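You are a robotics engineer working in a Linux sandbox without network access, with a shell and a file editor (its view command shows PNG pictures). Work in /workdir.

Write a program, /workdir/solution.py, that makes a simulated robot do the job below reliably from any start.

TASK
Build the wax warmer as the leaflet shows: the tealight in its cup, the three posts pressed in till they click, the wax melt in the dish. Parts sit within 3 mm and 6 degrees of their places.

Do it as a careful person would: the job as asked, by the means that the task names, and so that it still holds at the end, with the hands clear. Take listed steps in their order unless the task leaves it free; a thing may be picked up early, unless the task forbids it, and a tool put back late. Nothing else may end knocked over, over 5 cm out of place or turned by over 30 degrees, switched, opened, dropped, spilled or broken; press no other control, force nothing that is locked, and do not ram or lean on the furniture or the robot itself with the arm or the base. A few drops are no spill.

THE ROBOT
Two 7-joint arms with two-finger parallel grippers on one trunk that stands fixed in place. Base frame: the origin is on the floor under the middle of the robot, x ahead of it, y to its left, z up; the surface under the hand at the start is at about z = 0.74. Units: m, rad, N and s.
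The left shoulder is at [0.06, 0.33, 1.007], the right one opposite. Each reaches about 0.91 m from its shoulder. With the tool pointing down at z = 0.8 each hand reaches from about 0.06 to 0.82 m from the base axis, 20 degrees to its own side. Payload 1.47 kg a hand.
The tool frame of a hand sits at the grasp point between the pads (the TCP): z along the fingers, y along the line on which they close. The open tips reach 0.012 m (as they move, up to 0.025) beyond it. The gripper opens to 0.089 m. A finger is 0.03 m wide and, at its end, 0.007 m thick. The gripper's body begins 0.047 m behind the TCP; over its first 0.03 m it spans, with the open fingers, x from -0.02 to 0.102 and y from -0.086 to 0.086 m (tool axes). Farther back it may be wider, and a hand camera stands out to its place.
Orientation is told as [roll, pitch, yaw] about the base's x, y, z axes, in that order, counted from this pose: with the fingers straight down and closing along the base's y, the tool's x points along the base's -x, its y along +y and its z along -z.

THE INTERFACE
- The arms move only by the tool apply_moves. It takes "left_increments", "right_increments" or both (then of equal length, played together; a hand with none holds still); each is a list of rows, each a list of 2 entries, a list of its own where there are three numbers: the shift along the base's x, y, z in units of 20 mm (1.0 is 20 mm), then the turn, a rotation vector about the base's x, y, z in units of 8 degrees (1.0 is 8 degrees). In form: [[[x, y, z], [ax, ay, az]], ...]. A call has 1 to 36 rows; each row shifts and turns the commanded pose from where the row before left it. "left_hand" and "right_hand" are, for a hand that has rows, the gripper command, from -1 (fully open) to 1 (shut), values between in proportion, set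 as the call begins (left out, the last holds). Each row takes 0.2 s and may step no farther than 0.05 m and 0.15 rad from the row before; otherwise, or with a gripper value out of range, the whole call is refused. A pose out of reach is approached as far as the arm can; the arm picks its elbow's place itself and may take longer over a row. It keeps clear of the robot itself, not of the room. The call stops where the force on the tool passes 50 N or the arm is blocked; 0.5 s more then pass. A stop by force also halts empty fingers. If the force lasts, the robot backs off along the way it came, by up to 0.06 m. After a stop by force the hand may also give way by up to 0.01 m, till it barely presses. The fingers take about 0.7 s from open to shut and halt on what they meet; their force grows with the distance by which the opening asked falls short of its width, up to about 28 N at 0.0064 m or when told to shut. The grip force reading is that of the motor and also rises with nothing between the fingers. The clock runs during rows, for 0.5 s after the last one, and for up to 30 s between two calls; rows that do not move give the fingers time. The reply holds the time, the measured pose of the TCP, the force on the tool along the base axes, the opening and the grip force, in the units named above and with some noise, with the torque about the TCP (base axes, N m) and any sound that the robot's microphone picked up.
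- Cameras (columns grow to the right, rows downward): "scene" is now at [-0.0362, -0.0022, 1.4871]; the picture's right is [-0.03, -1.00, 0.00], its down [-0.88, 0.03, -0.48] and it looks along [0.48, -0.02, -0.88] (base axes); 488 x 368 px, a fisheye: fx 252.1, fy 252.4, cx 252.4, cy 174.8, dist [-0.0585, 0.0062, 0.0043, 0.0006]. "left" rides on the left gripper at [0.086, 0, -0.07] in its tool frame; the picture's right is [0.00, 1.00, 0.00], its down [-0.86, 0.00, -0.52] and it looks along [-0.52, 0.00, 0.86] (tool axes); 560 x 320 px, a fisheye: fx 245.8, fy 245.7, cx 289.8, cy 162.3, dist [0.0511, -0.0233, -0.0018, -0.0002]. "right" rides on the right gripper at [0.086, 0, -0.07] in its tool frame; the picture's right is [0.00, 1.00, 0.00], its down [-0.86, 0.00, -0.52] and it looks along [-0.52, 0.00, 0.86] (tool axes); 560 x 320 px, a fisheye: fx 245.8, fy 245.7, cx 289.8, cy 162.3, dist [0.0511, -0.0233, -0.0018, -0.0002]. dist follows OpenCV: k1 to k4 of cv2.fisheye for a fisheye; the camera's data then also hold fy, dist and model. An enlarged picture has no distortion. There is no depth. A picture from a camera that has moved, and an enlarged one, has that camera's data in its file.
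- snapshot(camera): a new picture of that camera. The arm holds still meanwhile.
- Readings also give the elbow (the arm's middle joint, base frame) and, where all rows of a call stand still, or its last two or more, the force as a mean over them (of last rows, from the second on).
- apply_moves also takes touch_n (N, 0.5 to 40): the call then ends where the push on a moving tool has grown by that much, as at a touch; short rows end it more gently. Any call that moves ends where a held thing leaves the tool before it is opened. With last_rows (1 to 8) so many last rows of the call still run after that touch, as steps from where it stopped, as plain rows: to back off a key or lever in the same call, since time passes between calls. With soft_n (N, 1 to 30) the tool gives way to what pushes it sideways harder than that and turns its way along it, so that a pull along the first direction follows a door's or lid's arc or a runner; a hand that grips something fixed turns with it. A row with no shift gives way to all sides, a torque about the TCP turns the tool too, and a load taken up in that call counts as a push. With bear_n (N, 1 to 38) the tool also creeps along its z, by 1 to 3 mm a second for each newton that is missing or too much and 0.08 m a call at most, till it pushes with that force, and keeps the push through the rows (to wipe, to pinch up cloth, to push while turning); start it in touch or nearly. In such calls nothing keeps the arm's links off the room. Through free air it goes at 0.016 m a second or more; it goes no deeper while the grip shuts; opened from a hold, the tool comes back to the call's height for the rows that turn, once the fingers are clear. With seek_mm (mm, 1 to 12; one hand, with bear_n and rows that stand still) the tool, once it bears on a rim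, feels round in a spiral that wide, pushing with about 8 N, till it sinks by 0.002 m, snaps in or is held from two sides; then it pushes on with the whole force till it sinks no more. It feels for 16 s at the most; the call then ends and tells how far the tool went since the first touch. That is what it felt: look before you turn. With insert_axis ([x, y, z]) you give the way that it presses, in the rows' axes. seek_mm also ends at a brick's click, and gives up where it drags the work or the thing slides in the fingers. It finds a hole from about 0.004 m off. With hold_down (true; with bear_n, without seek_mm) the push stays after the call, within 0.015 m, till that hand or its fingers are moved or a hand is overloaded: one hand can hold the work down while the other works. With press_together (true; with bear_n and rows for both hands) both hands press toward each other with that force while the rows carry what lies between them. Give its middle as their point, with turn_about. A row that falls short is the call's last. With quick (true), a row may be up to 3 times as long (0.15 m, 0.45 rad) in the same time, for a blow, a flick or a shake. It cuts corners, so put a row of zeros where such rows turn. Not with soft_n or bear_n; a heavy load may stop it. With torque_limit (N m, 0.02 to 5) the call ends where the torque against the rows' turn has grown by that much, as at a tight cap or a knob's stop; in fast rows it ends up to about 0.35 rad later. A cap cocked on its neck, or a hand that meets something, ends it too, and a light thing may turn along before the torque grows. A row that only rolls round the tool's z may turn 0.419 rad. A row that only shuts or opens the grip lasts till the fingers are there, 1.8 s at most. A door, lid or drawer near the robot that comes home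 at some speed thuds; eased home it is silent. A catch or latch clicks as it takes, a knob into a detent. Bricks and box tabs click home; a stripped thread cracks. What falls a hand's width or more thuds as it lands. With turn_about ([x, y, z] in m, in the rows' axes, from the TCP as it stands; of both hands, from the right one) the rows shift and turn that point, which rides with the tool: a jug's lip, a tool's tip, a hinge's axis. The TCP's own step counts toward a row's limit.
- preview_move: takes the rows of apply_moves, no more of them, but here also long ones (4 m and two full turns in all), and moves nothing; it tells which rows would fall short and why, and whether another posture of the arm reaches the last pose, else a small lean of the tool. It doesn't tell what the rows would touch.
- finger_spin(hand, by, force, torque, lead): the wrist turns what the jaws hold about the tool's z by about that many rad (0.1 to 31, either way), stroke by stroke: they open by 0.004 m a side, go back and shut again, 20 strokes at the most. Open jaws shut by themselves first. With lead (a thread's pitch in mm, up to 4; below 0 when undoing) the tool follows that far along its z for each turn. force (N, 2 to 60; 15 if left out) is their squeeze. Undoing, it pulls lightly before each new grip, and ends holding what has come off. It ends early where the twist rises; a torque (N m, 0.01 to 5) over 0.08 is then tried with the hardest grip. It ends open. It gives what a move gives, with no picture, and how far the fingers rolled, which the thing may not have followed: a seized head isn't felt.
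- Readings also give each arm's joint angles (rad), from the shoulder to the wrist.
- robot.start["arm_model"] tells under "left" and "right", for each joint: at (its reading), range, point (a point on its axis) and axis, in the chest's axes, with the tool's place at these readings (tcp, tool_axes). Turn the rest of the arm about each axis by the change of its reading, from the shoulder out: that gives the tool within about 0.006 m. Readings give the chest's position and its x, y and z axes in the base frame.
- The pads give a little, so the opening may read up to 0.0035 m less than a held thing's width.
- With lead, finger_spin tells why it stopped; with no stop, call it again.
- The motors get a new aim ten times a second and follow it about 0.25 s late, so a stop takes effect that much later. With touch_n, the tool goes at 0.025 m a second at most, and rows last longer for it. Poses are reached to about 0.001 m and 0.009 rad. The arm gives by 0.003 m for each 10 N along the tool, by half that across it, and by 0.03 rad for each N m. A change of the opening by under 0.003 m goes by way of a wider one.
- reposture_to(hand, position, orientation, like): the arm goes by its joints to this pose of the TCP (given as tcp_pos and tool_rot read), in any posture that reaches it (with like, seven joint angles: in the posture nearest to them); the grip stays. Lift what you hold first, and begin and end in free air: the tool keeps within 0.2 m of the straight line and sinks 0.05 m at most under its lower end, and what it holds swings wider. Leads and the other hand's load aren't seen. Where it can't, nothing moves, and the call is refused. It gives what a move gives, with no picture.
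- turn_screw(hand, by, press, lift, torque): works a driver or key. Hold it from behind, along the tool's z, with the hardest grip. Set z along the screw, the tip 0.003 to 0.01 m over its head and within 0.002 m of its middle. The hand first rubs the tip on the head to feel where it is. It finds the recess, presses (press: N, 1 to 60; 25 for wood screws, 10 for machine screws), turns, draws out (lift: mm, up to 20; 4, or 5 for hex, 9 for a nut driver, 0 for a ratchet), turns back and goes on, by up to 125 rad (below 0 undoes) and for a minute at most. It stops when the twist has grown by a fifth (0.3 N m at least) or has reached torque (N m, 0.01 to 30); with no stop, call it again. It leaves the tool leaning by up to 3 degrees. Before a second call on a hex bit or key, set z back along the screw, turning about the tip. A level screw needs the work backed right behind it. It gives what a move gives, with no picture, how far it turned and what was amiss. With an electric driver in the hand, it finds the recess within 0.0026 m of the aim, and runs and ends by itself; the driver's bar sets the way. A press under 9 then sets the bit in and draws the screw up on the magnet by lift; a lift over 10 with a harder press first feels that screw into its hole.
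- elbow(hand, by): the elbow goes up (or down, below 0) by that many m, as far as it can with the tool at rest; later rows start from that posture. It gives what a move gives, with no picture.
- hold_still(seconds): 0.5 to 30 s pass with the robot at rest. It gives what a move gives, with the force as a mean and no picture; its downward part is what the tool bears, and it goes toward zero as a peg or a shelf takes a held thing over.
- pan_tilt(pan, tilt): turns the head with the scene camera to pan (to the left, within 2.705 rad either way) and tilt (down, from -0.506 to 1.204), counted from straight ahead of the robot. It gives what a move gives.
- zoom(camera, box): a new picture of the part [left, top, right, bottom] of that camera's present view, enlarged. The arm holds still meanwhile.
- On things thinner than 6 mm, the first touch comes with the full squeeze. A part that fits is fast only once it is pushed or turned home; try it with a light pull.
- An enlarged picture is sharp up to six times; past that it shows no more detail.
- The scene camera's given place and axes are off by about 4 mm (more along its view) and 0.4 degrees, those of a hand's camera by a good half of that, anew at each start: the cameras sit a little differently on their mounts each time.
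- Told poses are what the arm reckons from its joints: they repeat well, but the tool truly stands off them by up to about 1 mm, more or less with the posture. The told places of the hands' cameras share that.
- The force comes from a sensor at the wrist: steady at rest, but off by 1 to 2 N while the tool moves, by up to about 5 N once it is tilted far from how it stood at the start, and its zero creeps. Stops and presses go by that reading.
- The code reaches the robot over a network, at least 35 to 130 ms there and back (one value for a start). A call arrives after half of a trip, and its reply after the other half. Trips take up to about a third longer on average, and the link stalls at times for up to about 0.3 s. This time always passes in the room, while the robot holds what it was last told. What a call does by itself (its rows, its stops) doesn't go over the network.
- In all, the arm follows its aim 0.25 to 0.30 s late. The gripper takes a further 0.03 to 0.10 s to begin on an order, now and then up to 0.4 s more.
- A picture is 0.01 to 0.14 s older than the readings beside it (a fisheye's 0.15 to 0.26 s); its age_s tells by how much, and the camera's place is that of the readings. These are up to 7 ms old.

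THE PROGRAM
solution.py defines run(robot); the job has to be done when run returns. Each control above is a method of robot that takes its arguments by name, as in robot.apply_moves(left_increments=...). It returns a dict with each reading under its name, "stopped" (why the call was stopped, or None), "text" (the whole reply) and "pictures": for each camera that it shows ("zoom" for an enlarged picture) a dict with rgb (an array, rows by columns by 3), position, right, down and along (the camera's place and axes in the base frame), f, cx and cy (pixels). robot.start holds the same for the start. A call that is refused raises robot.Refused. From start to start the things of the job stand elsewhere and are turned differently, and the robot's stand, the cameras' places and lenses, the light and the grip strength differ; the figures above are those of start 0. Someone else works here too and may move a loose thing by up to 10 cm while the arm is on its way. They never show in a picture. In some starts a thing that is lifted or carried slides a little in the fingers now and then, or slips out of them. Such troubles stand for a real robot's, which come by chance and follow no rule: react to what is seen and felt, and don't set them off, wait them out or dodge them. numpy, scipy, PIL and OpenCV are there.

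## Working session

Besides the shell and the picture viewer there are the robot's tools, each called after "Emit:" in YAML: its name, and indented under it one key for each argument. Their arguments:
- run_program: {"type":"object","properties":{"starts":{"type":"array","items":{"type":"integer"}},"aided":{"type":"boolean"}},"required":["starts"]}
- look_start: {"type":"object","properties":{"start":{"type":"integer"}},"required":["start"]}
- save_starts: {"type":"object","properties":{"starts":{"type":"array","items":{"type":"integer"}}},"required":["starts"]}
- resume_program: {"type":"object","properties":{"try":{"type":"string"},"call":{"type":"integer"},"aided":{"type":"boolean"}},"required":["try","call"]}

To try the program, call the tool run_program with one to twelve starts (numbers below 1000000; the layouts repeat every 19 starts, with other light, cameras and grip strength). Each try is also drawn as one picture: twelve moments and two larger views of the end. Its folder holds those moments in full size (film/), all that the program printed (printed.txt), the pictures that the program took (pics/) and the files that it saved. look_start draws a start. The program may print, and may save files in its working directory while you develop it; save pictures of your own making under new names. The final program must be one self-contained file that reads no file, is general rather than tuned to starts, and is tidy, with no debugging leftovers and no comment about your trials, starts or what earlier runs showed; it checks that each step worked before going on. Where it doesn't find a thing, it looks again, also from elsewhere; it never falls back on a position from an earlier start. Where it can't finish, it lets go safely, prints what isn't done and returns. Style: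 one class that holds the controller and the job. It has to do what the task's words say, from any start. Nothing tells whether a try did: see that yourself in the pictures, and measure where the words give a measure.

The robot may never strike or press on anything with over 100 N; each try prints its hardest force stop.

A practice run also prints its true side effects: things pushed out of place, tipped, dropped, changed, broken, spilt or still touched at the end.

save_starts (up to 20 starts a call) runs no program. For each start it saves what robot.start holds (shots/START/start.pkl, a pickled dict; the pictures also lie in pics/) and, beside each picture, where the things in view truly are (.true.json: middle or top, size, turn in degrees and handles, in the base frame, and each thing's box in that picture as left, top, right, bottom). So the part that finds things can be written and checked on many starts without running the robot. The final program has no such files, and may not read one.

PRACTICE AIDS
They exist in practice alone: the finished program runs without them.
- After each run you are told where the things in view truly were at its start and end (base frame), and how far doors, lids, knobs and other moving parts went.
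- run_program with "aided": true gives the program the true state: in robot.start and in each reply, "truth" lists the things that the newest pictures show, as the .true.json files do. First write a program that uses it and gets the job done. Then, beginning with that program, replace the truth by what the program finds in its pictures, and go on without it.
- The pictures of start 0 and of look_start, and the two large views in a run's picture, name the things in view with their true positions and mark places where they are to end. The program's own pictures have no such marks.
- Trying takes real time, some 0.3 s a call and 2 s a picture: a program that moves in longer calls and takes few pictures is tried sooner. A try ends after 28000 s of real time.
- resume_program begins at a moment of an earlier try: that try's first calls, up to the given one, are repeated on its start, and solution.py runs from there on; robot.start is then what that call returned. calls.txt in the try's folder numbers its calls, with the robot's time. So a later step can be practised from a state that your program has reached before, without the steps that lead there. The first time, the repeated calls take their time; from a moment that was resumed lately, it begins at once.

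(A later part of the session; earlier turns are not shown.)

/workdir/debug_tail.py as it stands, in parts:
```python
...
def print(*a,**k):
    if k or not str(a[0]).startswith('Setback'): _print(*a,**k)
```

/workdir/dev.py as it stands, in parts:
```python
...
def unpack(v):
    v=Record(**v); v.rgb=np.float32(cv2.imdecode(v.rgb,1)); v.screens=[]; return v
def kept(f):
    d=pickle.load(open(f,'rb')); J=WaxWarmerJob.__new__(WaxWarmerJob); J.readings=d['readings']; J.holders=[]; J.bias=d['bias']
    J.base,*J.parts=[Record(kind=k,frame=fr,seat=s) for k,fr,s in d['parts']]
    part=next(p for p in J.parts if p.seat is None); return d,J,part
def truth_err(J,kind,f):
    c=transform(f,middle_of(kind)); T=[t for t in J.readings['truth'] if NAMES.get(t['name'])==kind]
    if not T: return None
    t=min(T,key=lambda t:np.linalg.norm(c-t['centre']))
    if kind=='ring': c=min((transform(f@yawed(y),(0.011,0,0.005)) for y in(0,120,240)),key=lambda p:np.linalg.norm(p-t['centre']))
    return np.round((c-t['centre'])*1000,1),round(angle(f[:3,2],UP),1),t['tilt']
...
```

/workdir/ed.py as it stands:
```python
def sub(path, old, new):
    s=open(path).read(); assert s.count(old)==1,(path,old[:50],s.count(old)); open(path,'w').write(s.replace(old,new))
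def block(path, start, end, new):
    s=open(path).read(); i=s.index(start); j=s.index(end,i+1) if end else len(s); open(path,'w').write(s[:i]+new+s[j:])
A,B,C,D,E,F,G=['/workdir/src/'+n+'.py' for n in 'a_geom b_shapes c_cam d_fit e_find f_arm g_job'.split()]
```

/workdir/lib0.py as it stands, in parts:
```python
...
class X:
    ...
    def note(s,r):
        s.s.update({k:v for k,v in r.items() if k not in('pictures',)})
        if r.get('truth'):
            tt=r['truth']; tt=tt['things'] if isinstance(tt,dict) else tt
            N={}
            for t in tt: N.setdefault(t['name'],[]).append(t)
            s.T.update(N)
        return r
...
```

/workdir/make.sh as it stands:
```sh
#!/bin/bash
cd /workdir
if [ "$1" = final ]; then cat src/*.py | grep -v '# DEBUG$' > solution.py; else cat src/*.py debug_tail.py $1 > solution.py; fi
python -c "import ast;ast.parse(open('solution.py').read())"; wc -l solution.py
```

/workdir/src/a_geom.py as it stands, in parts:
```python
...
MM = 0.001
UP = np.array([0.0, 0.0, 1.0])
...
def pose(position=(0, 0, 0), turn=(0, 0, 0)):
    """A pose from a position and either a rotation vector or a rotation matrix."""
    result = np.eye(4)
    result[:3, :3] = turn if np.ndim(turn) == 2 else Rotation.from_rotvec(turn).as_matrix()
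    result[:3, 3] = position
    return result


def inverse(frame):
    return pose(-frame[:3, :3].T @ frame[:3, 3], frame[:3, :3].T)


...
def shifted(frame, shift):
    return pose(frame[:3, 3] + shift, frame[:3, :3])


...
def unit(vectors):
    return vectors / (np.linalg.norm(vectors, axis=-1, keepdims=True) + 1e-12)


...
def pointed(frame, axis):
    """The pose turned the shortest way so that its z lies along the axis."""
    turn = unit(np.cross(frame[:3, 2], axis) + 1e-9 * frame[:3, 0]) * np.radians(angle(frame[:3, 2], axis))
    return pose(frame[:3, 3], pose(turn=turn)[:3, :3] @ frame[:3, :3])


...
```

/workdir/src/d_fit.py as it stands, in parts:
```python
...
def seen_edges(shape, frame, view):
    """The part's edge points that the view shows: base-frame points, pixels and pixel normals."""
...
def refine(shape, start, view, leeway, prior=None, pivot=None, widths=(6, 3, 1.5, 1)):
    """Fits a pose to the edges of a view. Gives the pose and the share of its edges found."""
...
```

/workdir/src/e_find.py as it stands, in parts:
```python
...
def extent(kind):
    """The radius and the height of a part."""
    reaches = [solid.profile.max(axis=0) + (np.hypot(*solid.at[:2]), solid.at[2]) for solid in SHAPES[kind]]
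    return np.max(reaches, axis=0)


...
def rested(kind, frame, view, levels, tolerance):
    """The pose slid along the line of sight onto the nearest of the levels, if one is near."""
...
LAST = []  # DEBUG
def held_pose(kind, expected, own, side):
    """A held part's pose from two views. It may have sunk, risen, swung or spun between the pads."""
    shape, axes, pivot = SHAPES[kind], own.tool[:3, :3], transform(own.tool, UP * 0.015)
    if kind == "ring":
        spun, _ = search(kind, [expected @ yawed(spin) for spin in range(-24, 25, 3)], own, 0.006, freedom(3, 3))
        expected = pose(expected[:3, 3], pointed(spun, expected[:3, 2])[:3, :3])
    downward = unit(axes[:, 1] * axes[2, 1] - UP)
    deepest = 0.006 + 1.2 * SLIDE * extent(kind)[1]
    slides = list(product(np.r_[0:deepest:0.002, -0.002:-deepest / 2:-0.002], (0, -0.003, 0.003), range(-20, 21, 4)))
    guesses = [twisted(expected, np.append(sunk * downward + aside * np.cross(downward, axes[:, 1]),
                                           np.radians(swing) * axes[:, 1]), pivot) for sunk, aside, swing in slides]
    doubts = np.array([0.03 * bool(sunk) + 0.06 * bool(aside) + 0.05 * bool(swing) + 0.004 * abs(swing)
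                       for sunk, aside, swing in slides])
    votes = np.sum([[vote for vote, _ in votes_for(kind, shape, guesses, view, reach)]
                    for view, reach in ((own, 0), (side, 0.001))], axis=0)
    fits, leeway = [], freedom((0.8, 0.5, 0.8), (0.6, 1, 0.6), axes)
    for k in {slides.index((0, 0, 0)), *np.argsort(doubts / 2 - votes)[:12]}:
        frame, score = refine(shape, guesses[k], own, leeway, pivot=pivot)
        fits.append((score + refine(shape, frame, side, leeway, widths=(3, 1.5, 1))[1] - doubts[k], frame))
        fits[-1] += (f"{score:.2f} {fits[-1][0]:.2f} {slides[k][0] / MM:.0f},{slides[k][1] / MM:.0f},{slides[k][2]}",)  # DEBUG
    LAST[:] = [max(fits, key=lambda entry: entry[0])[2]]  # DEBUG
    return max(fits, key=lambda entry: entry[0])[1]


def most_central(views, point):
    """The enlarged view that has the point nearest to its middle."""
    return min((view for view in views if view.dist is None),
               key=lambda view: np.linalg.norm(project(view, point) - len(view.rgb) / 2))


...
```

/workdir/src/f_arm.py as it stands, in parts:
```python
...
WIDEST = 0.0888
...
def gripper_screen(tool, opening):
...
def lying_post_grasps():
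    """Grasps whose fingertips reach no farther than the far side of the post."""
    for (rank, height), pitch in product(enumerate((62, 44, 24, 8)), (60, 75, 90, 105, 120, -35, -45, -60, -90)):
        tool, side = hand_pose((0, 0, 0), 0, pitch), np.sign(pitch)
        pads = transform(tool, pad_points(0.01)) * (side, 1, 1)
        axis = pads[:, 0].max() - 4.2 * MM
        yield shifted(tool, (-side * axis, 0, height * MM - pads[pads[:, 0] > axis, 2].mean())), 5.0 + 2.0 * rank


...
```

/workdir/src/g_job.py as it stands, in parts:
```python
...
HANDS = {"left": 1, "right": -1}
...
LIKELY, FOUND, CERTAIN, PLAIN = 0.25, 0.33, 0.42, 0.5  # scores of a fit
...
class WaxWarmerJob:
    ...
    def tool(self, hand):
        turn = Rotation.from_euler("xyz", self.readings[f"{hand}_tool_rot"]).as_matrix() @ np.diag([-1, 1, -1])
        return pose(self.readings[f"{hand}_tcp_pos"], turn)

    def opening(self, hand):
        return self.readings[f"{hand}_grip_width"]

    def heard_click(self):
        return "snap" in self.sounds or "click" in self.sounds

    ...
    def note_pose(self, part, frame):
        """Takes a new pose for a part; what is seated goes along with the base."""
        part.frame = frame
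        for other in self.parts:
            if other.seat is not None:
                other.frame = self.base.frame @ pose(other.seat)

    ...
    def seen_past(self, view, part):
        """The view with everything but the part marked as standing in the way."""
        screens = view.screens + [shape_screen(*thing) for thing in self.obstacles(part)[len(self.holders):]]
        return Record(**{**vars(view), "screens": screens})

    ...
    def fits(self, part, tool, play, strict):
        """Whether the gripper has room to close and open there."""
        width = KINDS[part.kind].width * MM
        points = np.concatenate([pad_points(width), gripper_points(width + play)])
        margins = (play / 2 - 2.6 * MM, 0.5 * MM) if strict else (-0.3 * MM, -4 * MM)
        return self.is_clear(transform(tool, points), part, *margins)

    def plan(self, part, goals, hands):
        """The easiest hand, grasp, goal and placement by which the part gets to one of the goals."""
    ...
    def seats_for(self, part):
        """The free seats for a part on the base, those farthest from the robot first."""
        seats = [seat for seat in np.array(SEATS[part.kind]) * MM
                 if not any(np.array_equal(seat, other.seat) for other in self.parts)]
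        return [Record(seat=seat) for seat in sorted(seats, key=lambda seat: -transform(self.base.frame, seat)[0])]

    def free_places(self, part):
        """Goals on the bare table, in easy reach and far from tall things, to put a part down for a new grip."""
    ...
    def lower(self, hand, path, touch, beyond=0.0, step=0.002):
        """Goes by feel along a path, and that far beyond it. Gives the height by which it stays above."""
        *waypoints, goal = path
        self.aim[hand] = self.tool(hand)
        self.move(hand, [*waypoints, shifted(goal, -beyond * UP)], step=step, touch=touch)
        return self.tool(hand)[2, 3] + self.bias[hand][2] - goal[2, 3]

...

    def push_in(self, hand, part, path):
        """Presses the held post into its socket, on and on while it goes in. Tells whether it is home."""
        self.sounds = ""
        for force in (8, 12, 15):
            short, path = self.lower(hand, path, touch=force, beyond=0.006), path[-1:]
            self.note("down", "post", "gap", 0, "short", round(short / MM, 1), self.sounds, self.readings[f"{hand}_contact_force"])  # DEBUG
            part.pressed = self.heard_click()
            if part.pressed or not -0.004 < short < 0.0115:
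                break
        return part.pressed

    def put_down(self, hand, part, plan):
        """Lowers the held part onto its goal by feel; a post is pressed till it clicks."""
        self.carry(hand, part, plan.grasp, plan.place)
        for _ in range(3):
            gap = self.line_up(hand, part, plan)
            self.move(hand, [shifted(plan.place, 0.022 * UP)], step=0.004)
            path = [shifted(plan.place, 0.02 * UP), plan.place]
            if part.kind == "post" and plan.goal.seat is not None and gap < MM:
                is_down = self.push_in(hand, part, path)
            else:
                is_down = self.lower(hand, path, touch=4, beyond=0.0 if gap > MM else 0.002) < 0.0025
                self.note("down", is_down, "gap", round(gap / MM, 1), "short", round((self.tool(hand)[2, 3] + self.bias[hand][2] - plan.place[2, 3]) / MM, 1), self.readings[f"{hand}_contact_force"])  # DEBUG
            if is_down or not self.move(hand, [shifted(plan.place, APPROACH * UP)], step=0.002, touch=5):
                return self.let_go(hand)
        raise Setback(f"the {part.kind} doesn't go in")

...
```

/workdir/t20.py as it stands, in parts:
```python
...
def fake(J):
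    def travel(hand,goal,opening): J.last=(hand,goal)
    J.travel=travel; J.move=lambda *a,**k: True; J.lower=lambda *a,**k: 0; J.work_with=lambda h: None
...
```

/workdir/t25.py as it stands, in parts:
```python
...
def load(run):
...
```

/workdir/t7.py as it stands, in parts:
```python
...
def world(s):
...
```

View /workdir/pics/m.png

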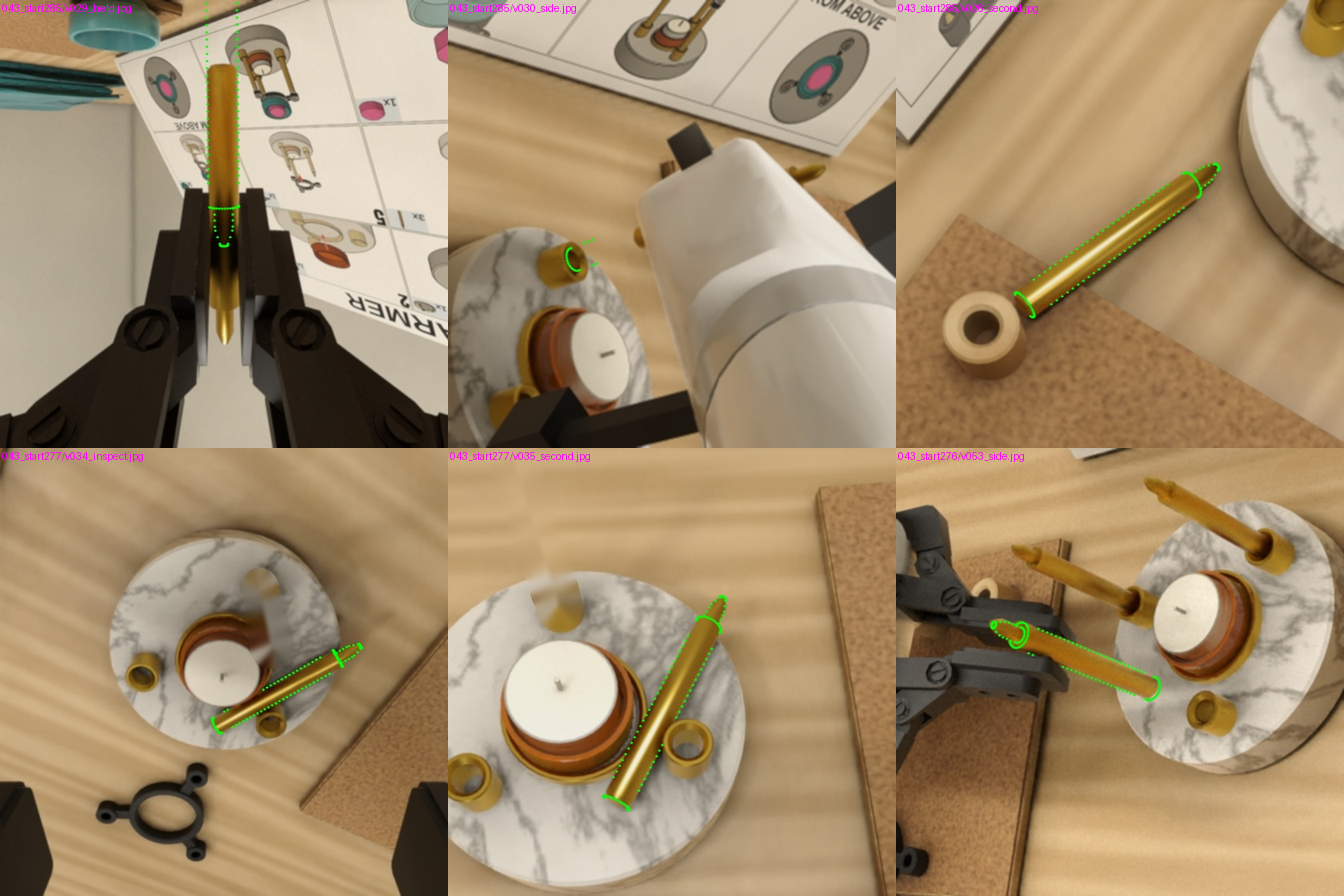

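```bash
cd /workdir && cat t6.py; ls runs/*/k*_held.pkl | wc -l; cat > t36.py <<'EOF'
from t20 import *
tot=bad=0
for s in map(int,sys.argv[1:]):
    rng=np.random.default_rng(s); J=world(s); fake(J); idx=2+s%3; out=[]; t=time.time()
    for p in J.parts[:idx]: p.seat=J.seats_for(p)[0].seat
    J.note_pose(J.base,J.base.frame); part=J.parts[idx]
    for k in range(6):
        seats=J.seats_for(part); seat=seats[rng.integers(len(seats))].seat; T=rng.uniform(20,65)
        out_=unit(seat*(1,1,0)); ax=np.cross(UP,out_)*rng.choice([-1,1])
        part.frame=rested('post',J.base.frame@pointed(pose(out_*0.0305+UP*0.0325-ax*T*MM),ax),Record(frame=pose((0.5,0,1))),[0],0)
        r='S' if J.plan(part,seats,list(HANDS)) else 'r' if J.plan(part,J.free_places(part),list(HANDS)) else 'X'
        out.append(f'{r}{T:.0f}'); tot+=1; bad+=r=='X'
    print(s,idx-2,*out,f'{time.time()-t:.0f}s',flush=True)
print(bad,tot)
EOF
(python t36.py 0 1 2 3 4 5 6 7 8 > o1 & python t36.py 9 10 11 12 13 14 15 16 17 > o2; wait; tail -qn1 o1 o2)
sed -i 's/enumerate((62, 44, 24, 8))/enumerate((62, 44, 74, 24, 10, -1))/' src/f_arm.py
(python t36.py 0 1 2 3 4 5 6 7 8 > o1 & python t36.py 9 10 11 12 13 14 15 16 17 > o2; wait; cat o1 o2)
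```

```text
from dev import *
rng=np.random.default_rng(0); E_={}
for f in sorted(glob.glob(sys.argv[1])):
    d,J,part=kept(f); h=d['hand']; own,side=unpack(d['own']),unpack(d['side']); k=d['kind']
    if len(sys.argv)>2 and k not in sys.argv[2]: continue
    own.screens=[gripper_screen(own.tool,J.opening(h))]; side.screens=own.screens+[gripper_screen(side.tool,WIDEST)]; side=J.seen_past(side,part)
    e0=own.tool@inverse(d['grasp']); t=time.time(); r0=truth_err(J,k,e0)
    for mode in (0,1):
        if mode and abs(r0[0][2])>3: continue
        e=shifted(e0,UP*mode*rng.uniform(0.1,0.3)*extent(k)[1])
        fr=held_pose(k,e,own,side); r=truth_err(J,k,fr); E_.setdefault((k,mode),[]).append([np.hypot(*r[0][:2]),abs(r[0][2]),abs(r[1]-r[2])])
        if np.abs(r[0]).max()>3 or abs(r[1]-r[2])>2.5: print(f[5:-9],k,mode,'nominal',*r0,'->',*LAST,*r,f'lean {angle(-own.tool[:3,2],UP):.0f} {time.time()-t:.1f}s',flush=True)
for k,v in E_.items(): print(k,len(v),np.round(np.mean(v,0),1),np.round(np.max(v,0),1))
1040
8 54
7 54
0 0 r32 S21 r61 r53 r62 S20 13s
1 1 r63 r63 r39 r38 S21 S44 18s
2 2 S32 r57 S24 r53 S28 S32 10s
3 0 S31 r46 S39 r27 S25 r43 12s
4 1 r43 S24 S37 S28 r44 S41 8s
5 2 r56 S43 S33 X37 r38 S22 20s
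6 0 S35 S37 r48 S35 S26 r58 10s
7 1 r60 S30 r59 r57 r41 S33 19s
8 2 S35 S34 r55 S38 S40 S25 17s
1 54
9 0 S33 r55 r61 r61 S40 S23 14s
10 1 S29 S27 S26 r58 r63 S35 9s
11 2 S26 r47 S21 r62 S23 r63 11s
12 0 r63 S28 S30 S25 r59 r44 13s
13 1 r58 r32 r63 S20 r64 r57 15s
14 2 r57 r52 r59 r45 r54 r41 24s
15 0 r57 S22 S27 S36 r64 r58 13s
16 1 S39 r36 r21 r58 r56 r51 11s
17 2 r58 S45 S37 S37 S39 r53 18s
0 54
```

```bash
cd /workdir && cat > t37.py <<'EOF'
from dev import *
import inspect as I
src=open('src/e_find.py').read(); src=src[src.index('def held_pose'):src.index('def most_central')]
src=src[:src.index('        fits.append((score + refine')]+'''        f2,s2=refine(shape, frame, side, leeway, widths=(3, 1.5, 1))
        fits.append((frame,score,len(seen_edges(shape,frame,own)[0]),s2,len(seen_edges(shape,f2,side)[0]),doubts[k]))
    return fits
'''
exec(src)
rng=np.random.default_rng(0); OUT=[]
for f in sorted(glob.glob('runs/0[34]*/k*_held.pkl'),reverse=True)[int(sys.argv[1]):700:2]:
    try:
        d,J,part=kept(f); h=d['hand']; own,side=unpack(d['own']),unpack(d['side']); k=d['kind']
        own.screens=[gripper_screen(own.tool,J.opening(h))]; side.screens=own.screens+[gripper_screen(side.tool,WIDEST)]; side=J.seen_past(side,part)
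        e0=own.tool@inverse(d['grasp']); r0=truth_err(J,k,e0)
        if r0 is None or np.abs(r0[0]).max()>28: continue
    except (KeyError,StopIteration): continue
    for mode in (0,1):
        if mode and (abs(r0[0][2])>3 or rng.random()<0.5): continue
        e=shifted(e0,UP*mode*rng.uniform(0.1,0.25)*extent(k)[1]); rows=[]
        for fr,*rest in held_pose(k,e,own,side):
            r=truth_err(J,k,fr); rows.append([*rest,np.hypot(*r[0][:2]),abs(r[0][2]),abs(r[1]-r[2])])
        OUT.append((f,k,mode,np.array(rows)))
pickle.dump(OUT,open(f'held{sys.argv[1]}.pkl','wb')); print(len(OUT))
EOF
(python t37.py 0 & python t37.py 1; wait)
```

```text
Still running in the background as job /tmp/bash_jobs.1000/bf771aeeaa09 (pid 12492).
```

```bash
for i in $(seq 56); do [ -f /tmp/bash_jobs.1000/bf771aeeaa09/rc ] && break; sleep 10; done; cat /tmp/bash_jobs.1000/bf771aeeaa09/std*; ps aux | grep t37 | head -3; free -m
```

```text
448
453
agent    12746  0.0  0.0   4320  2648 ?        S    01:35   0:00 grep t37
               total        used        free      shared  buff/cache   available
Mem:            3984         392        3052          13         823        3592
Swap:              0           0           0
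```

```bash
cd /workdir && cat > t38.py <<'EOF'
import pickle,numpy as np
np.set_printoptions(precision=2,suppress=True,linewidth=200)
O=pickle.load(open('held0.pkl','rb'))+pickle.load(open('held1.pkl','rb'))
def sh(s,n,m,p): return (s*n+p*m)/(n+m)
RULES={'now':lambda s,n,t,m,d:s+t-d,'own':lambda s,n,t,m,d:s-d/2}
for c in (0.25,0.3,0.35,0.4): RULES[f'floor{c}']=lambda s,n,t,m,d,c=c:s+np.maximum(t,c)-d
for k in (15,30,60):
    for p in (0.2,0.3): RULES[f'shrink{k},{p}']=lambda s,n,t,m,d,k=k,p=p:s+sh(t,m*(m>=15),k,p)-d
RULES['half']=lambda s,n,t,m,d:s+t/2-d
RULES['both']=lambda s,n,t,m,d:sh(s,n,30,.25)+sh(t,m*(m>=15),30,.25)-d
for name,r in RULES.items():
    E=np.array([R[r(*R[:,:5].T).argmax(),5:] for f,k,mode,R in O]); post=np.array([o[1]=='post' for o in O])
    print(f'{name:14s}',E.mean(0),'xy>3',(E[:,0]>3).sum(),'z>3',(E[:,1]>3).sum(),'z>6',(E[:,1]>6).sum(),'tilt>4',(E[:,2]>4).sum(),'post bad',((E[:,0]>2.5)|(E[:,1]>3.5))[post].sum(),'of',post.sum())
for f,k,mode,R in O:
    if '043_start285' in f and mode==0 and k=='post': print(f); print(R[np.argsort(R[:,6])][[0,1,2,-3,-2,-1]])
EOF
python t38.py
```

```text
now            [ 1.21  1.28 13.16] xy>3 32 z>3 95 z>6 15 tilt>4 85 post bad 24 of 363
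own            [ 1.23  1.23 13.15] xy>3 38 z>3 91 z>6 13 tilt>4 88 post bad 25 of 363
floor0.25      [ 1.24  1.2  13.12] xy>3 36 z>3 90 z>6 13 tilt>4 83 post bad 22 of 363
floor0.3       [ 1.24  1.2  13.11] xy>3 36 z>3 91 z>6 13 tilt>4 82 post bad 22 of 363
floor0.35      [ 1.24  1.18 13.11] xy>3 36 z>3 90 z>6 11 tilt>4 82 post bad 22 of 363
floor0.4       [ 1.25  1.18 13.12] xy>3 37 z>3 89 z>6 11 tilt>4 82 post bad 21 of 363
shrink15,0.2   [ 1.22  1.2  13.14] xy>3 32 z>3 93 z>6 13 tilt>4 83 post bad 24 of 363
shrink15,0.3   [ 1.22  1.19 13.14] xy>3 31 z>3 93 z>6 13 tilt>4 84 post bad 23 of 363
shrink30,0.2   [ 1.22  1.21 13.15] xy>3 33 z>3 93 z>6 14 tilt>4 83 post bad 24 of 363
shrink30,0.3   [ 1.22  1.2  13.15] xy>3 33 z>3 93 z>6 13 tilt>4 83 post bad 25 of 363
shrink60,0.2   [ 1.22  1.21 13.14] xy>3 33 z>3 93 z>6 13 tilt>4 84 post bad 25 of 363
shrink60,0.3   [ 1.23  1.2  13.14] xy>3 33 z>3 94 z>6 12 tilt>4 83 post bad 25 of 363
half           [ 1.24  1.19 13.14] xy>3 38 z>3 90 z>6 11 tilt>4 84 post bad 27 of 363
both           [ 1.23  1.18 13.15] xy>3 33 z>3 94 z>6 12 tilt>4 85 post bad 25 of 363
runs/043_start285/k157_held.pkl
[[  0.46  96.     0.     4.     0.11   1.58   0.7    7.1 ]
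 [  0.59  94.     0.     0.     0.     0.71   0.9    0.3 ]
 [  0.64 103.     0.19  19.     0.09   3.83   1.5    0.1 ]
 [  0.29  90.     0.44  25.     0.09   1.36  29.9    0.2 ]
 [  0.38  91.     0.49  25.     0.1    0.71  31.3    2.2 ]
 [  0.4   93.     0.45  25.     0.03   1.26  32.9    0.1 ]]
```

```bash
cd /workdir && cat >> t38.py <<'EOF'
print('##')
for f,k,mode,R in O:
    e=[R[RULES[n](*R[:,:5].T).argmax()] for n in('now','floor0.3','shrink15,0.3')]
    if np.ptp([x[5:7] for x in e],axis=0).max()>1.5: print(f[5:-9],k,mode,*[x[[2,3,5,6]].round(1) for x in e])
EOF
python t38.py | sed -n '/##/,$p' | sed 's/  */ /g'
```

```text
##
035_start153/k130 tealight 1 [ 0.3 90. 3.7 2.7] [ 0.3 92. 2.9 0. ] [ 0.3 90. 3.7 2.7]
034_start146/k208 tealight 0 [ 0.2 105. 2.9 7.5] [ 0. 113. 7.3 8.5] [ 0.2 105. 2.9 7.5]
034_start146/k175 tealight 1 [ 0.2 103. 1.6 4.1] [ 0.1 89. 6.7 3.9] [ 0.2 103. 1.6 4.1]
034_start146/k113 tealight 0 [ 0.1 92. 16.4 5.8] [ 0.1 90. 15.6 2.8] [ 0.1 92. 16.4 5.8]
034_start134/k162 tealight 0 [ 0.3 83. 2. 3.6] [ 0.1 100. 5.6 1.9] [ 0.3 83. 2. 3.6]
034_start134/k162 tealight 1 [ 0.3 85. 1.8 6. ] [ 0.1 100. 5.8 1.3] [ 0.3 85. 1.8 6. ]
032_start117/k205 post 0 [ 0.3 88. 13.6 6.4] [ 0.1 96. 11.7 16.2] [ 0.3 88. 13.6 6.4]
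043_start285/k157 post 0 [ 0.5 25. 1.3 32.9] [0. 0. 0.7 0.9] [0. 0. 0.7 0.9]
042_start270/k134 post 0 [ 0.5 56. 1. 2.6] [ 0.5 56. 1. 2.6] [ 0.5 56. 0.8 0.2]
041_start257/k129 post 0 [ 0.5 29. 1.8 34.6] [0. 0. 0.9 1.3] [0. 0. 0.9 1.3]
041_start257/k129 post 1 [ 0.2 19. 4.4 2. ] [ 0.2 19. 4.4 2. ] [0. 0. 1.8 0.1]
038_start240/k195 post 0 [ 0.2 19. 20.7 0.1] [ 0. 1. 23.6 1.8] [ 0. 1. 23.6 1.8]
035_start153/k124 tealight 0 [ 0.3 106. 2.9 1.1] [ 0.1 100. 7.4 3.2] [ 0.3 106. 2.9 1.1]
035_start153/k093 tealight 0 [ 0.2 106. 4.4 5.9] [ 0.1 88. 9.4 1.1] [ 0.1 88. 9.4 1.1]
035_start153/k093 tealight 1 [ 0.2 106. 4.8 2.9] [ 0.1 94. 9.3 5. ] [ 0.2 106. 4.8 2.9]
```

```bash
cd /workdir && python - <<'EOF'
from ed import *
sub(E,'''        fits.append((score + refine(shape, frame, side, leeway, widths=(3, 1.5, 1))[1] - doubts[k], frame))
''','''        refit, side_score = refine(shape, frame, side, leeway, widths=(3, 1.5, 1))
        shown = len(seen_edges(shape, refit, side)[0]) if side_score else 0
        fits.append((score + (side_score - FOUND) * shown / (shown + 15) - doubts[k], frame))
''')
block(G,'    def push_in','    def put_down','''    def push_in(self, hand, part, path):
        """Presses the held post into its socket, on and on till it clicks. Tells whether it stands in there."""
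        self.sounds, shortfalls = "", []
        for force in (8, 12, 15):
            shortfalls.append(self.lower(hand, path[-1:] if shortfalls else path, touch=force, beyond=0.006))
            self.note("down", "post", "gap", 0, "short", round(shortfalls[-1] / MM, 1), self.sounds, self.readings[f"{hand}_contact_force"])  # DEBUG
            part.pressed = self.heard_click()
            if part.pressed or not -0.004 < shortfalls[-1] < 0.0115:
                break
        return part.pressed or -0.004 < shortfalls[0] < 0.007

''')
EOF
./make.sh h_drop.py
```

```text
1758 solution.py
```

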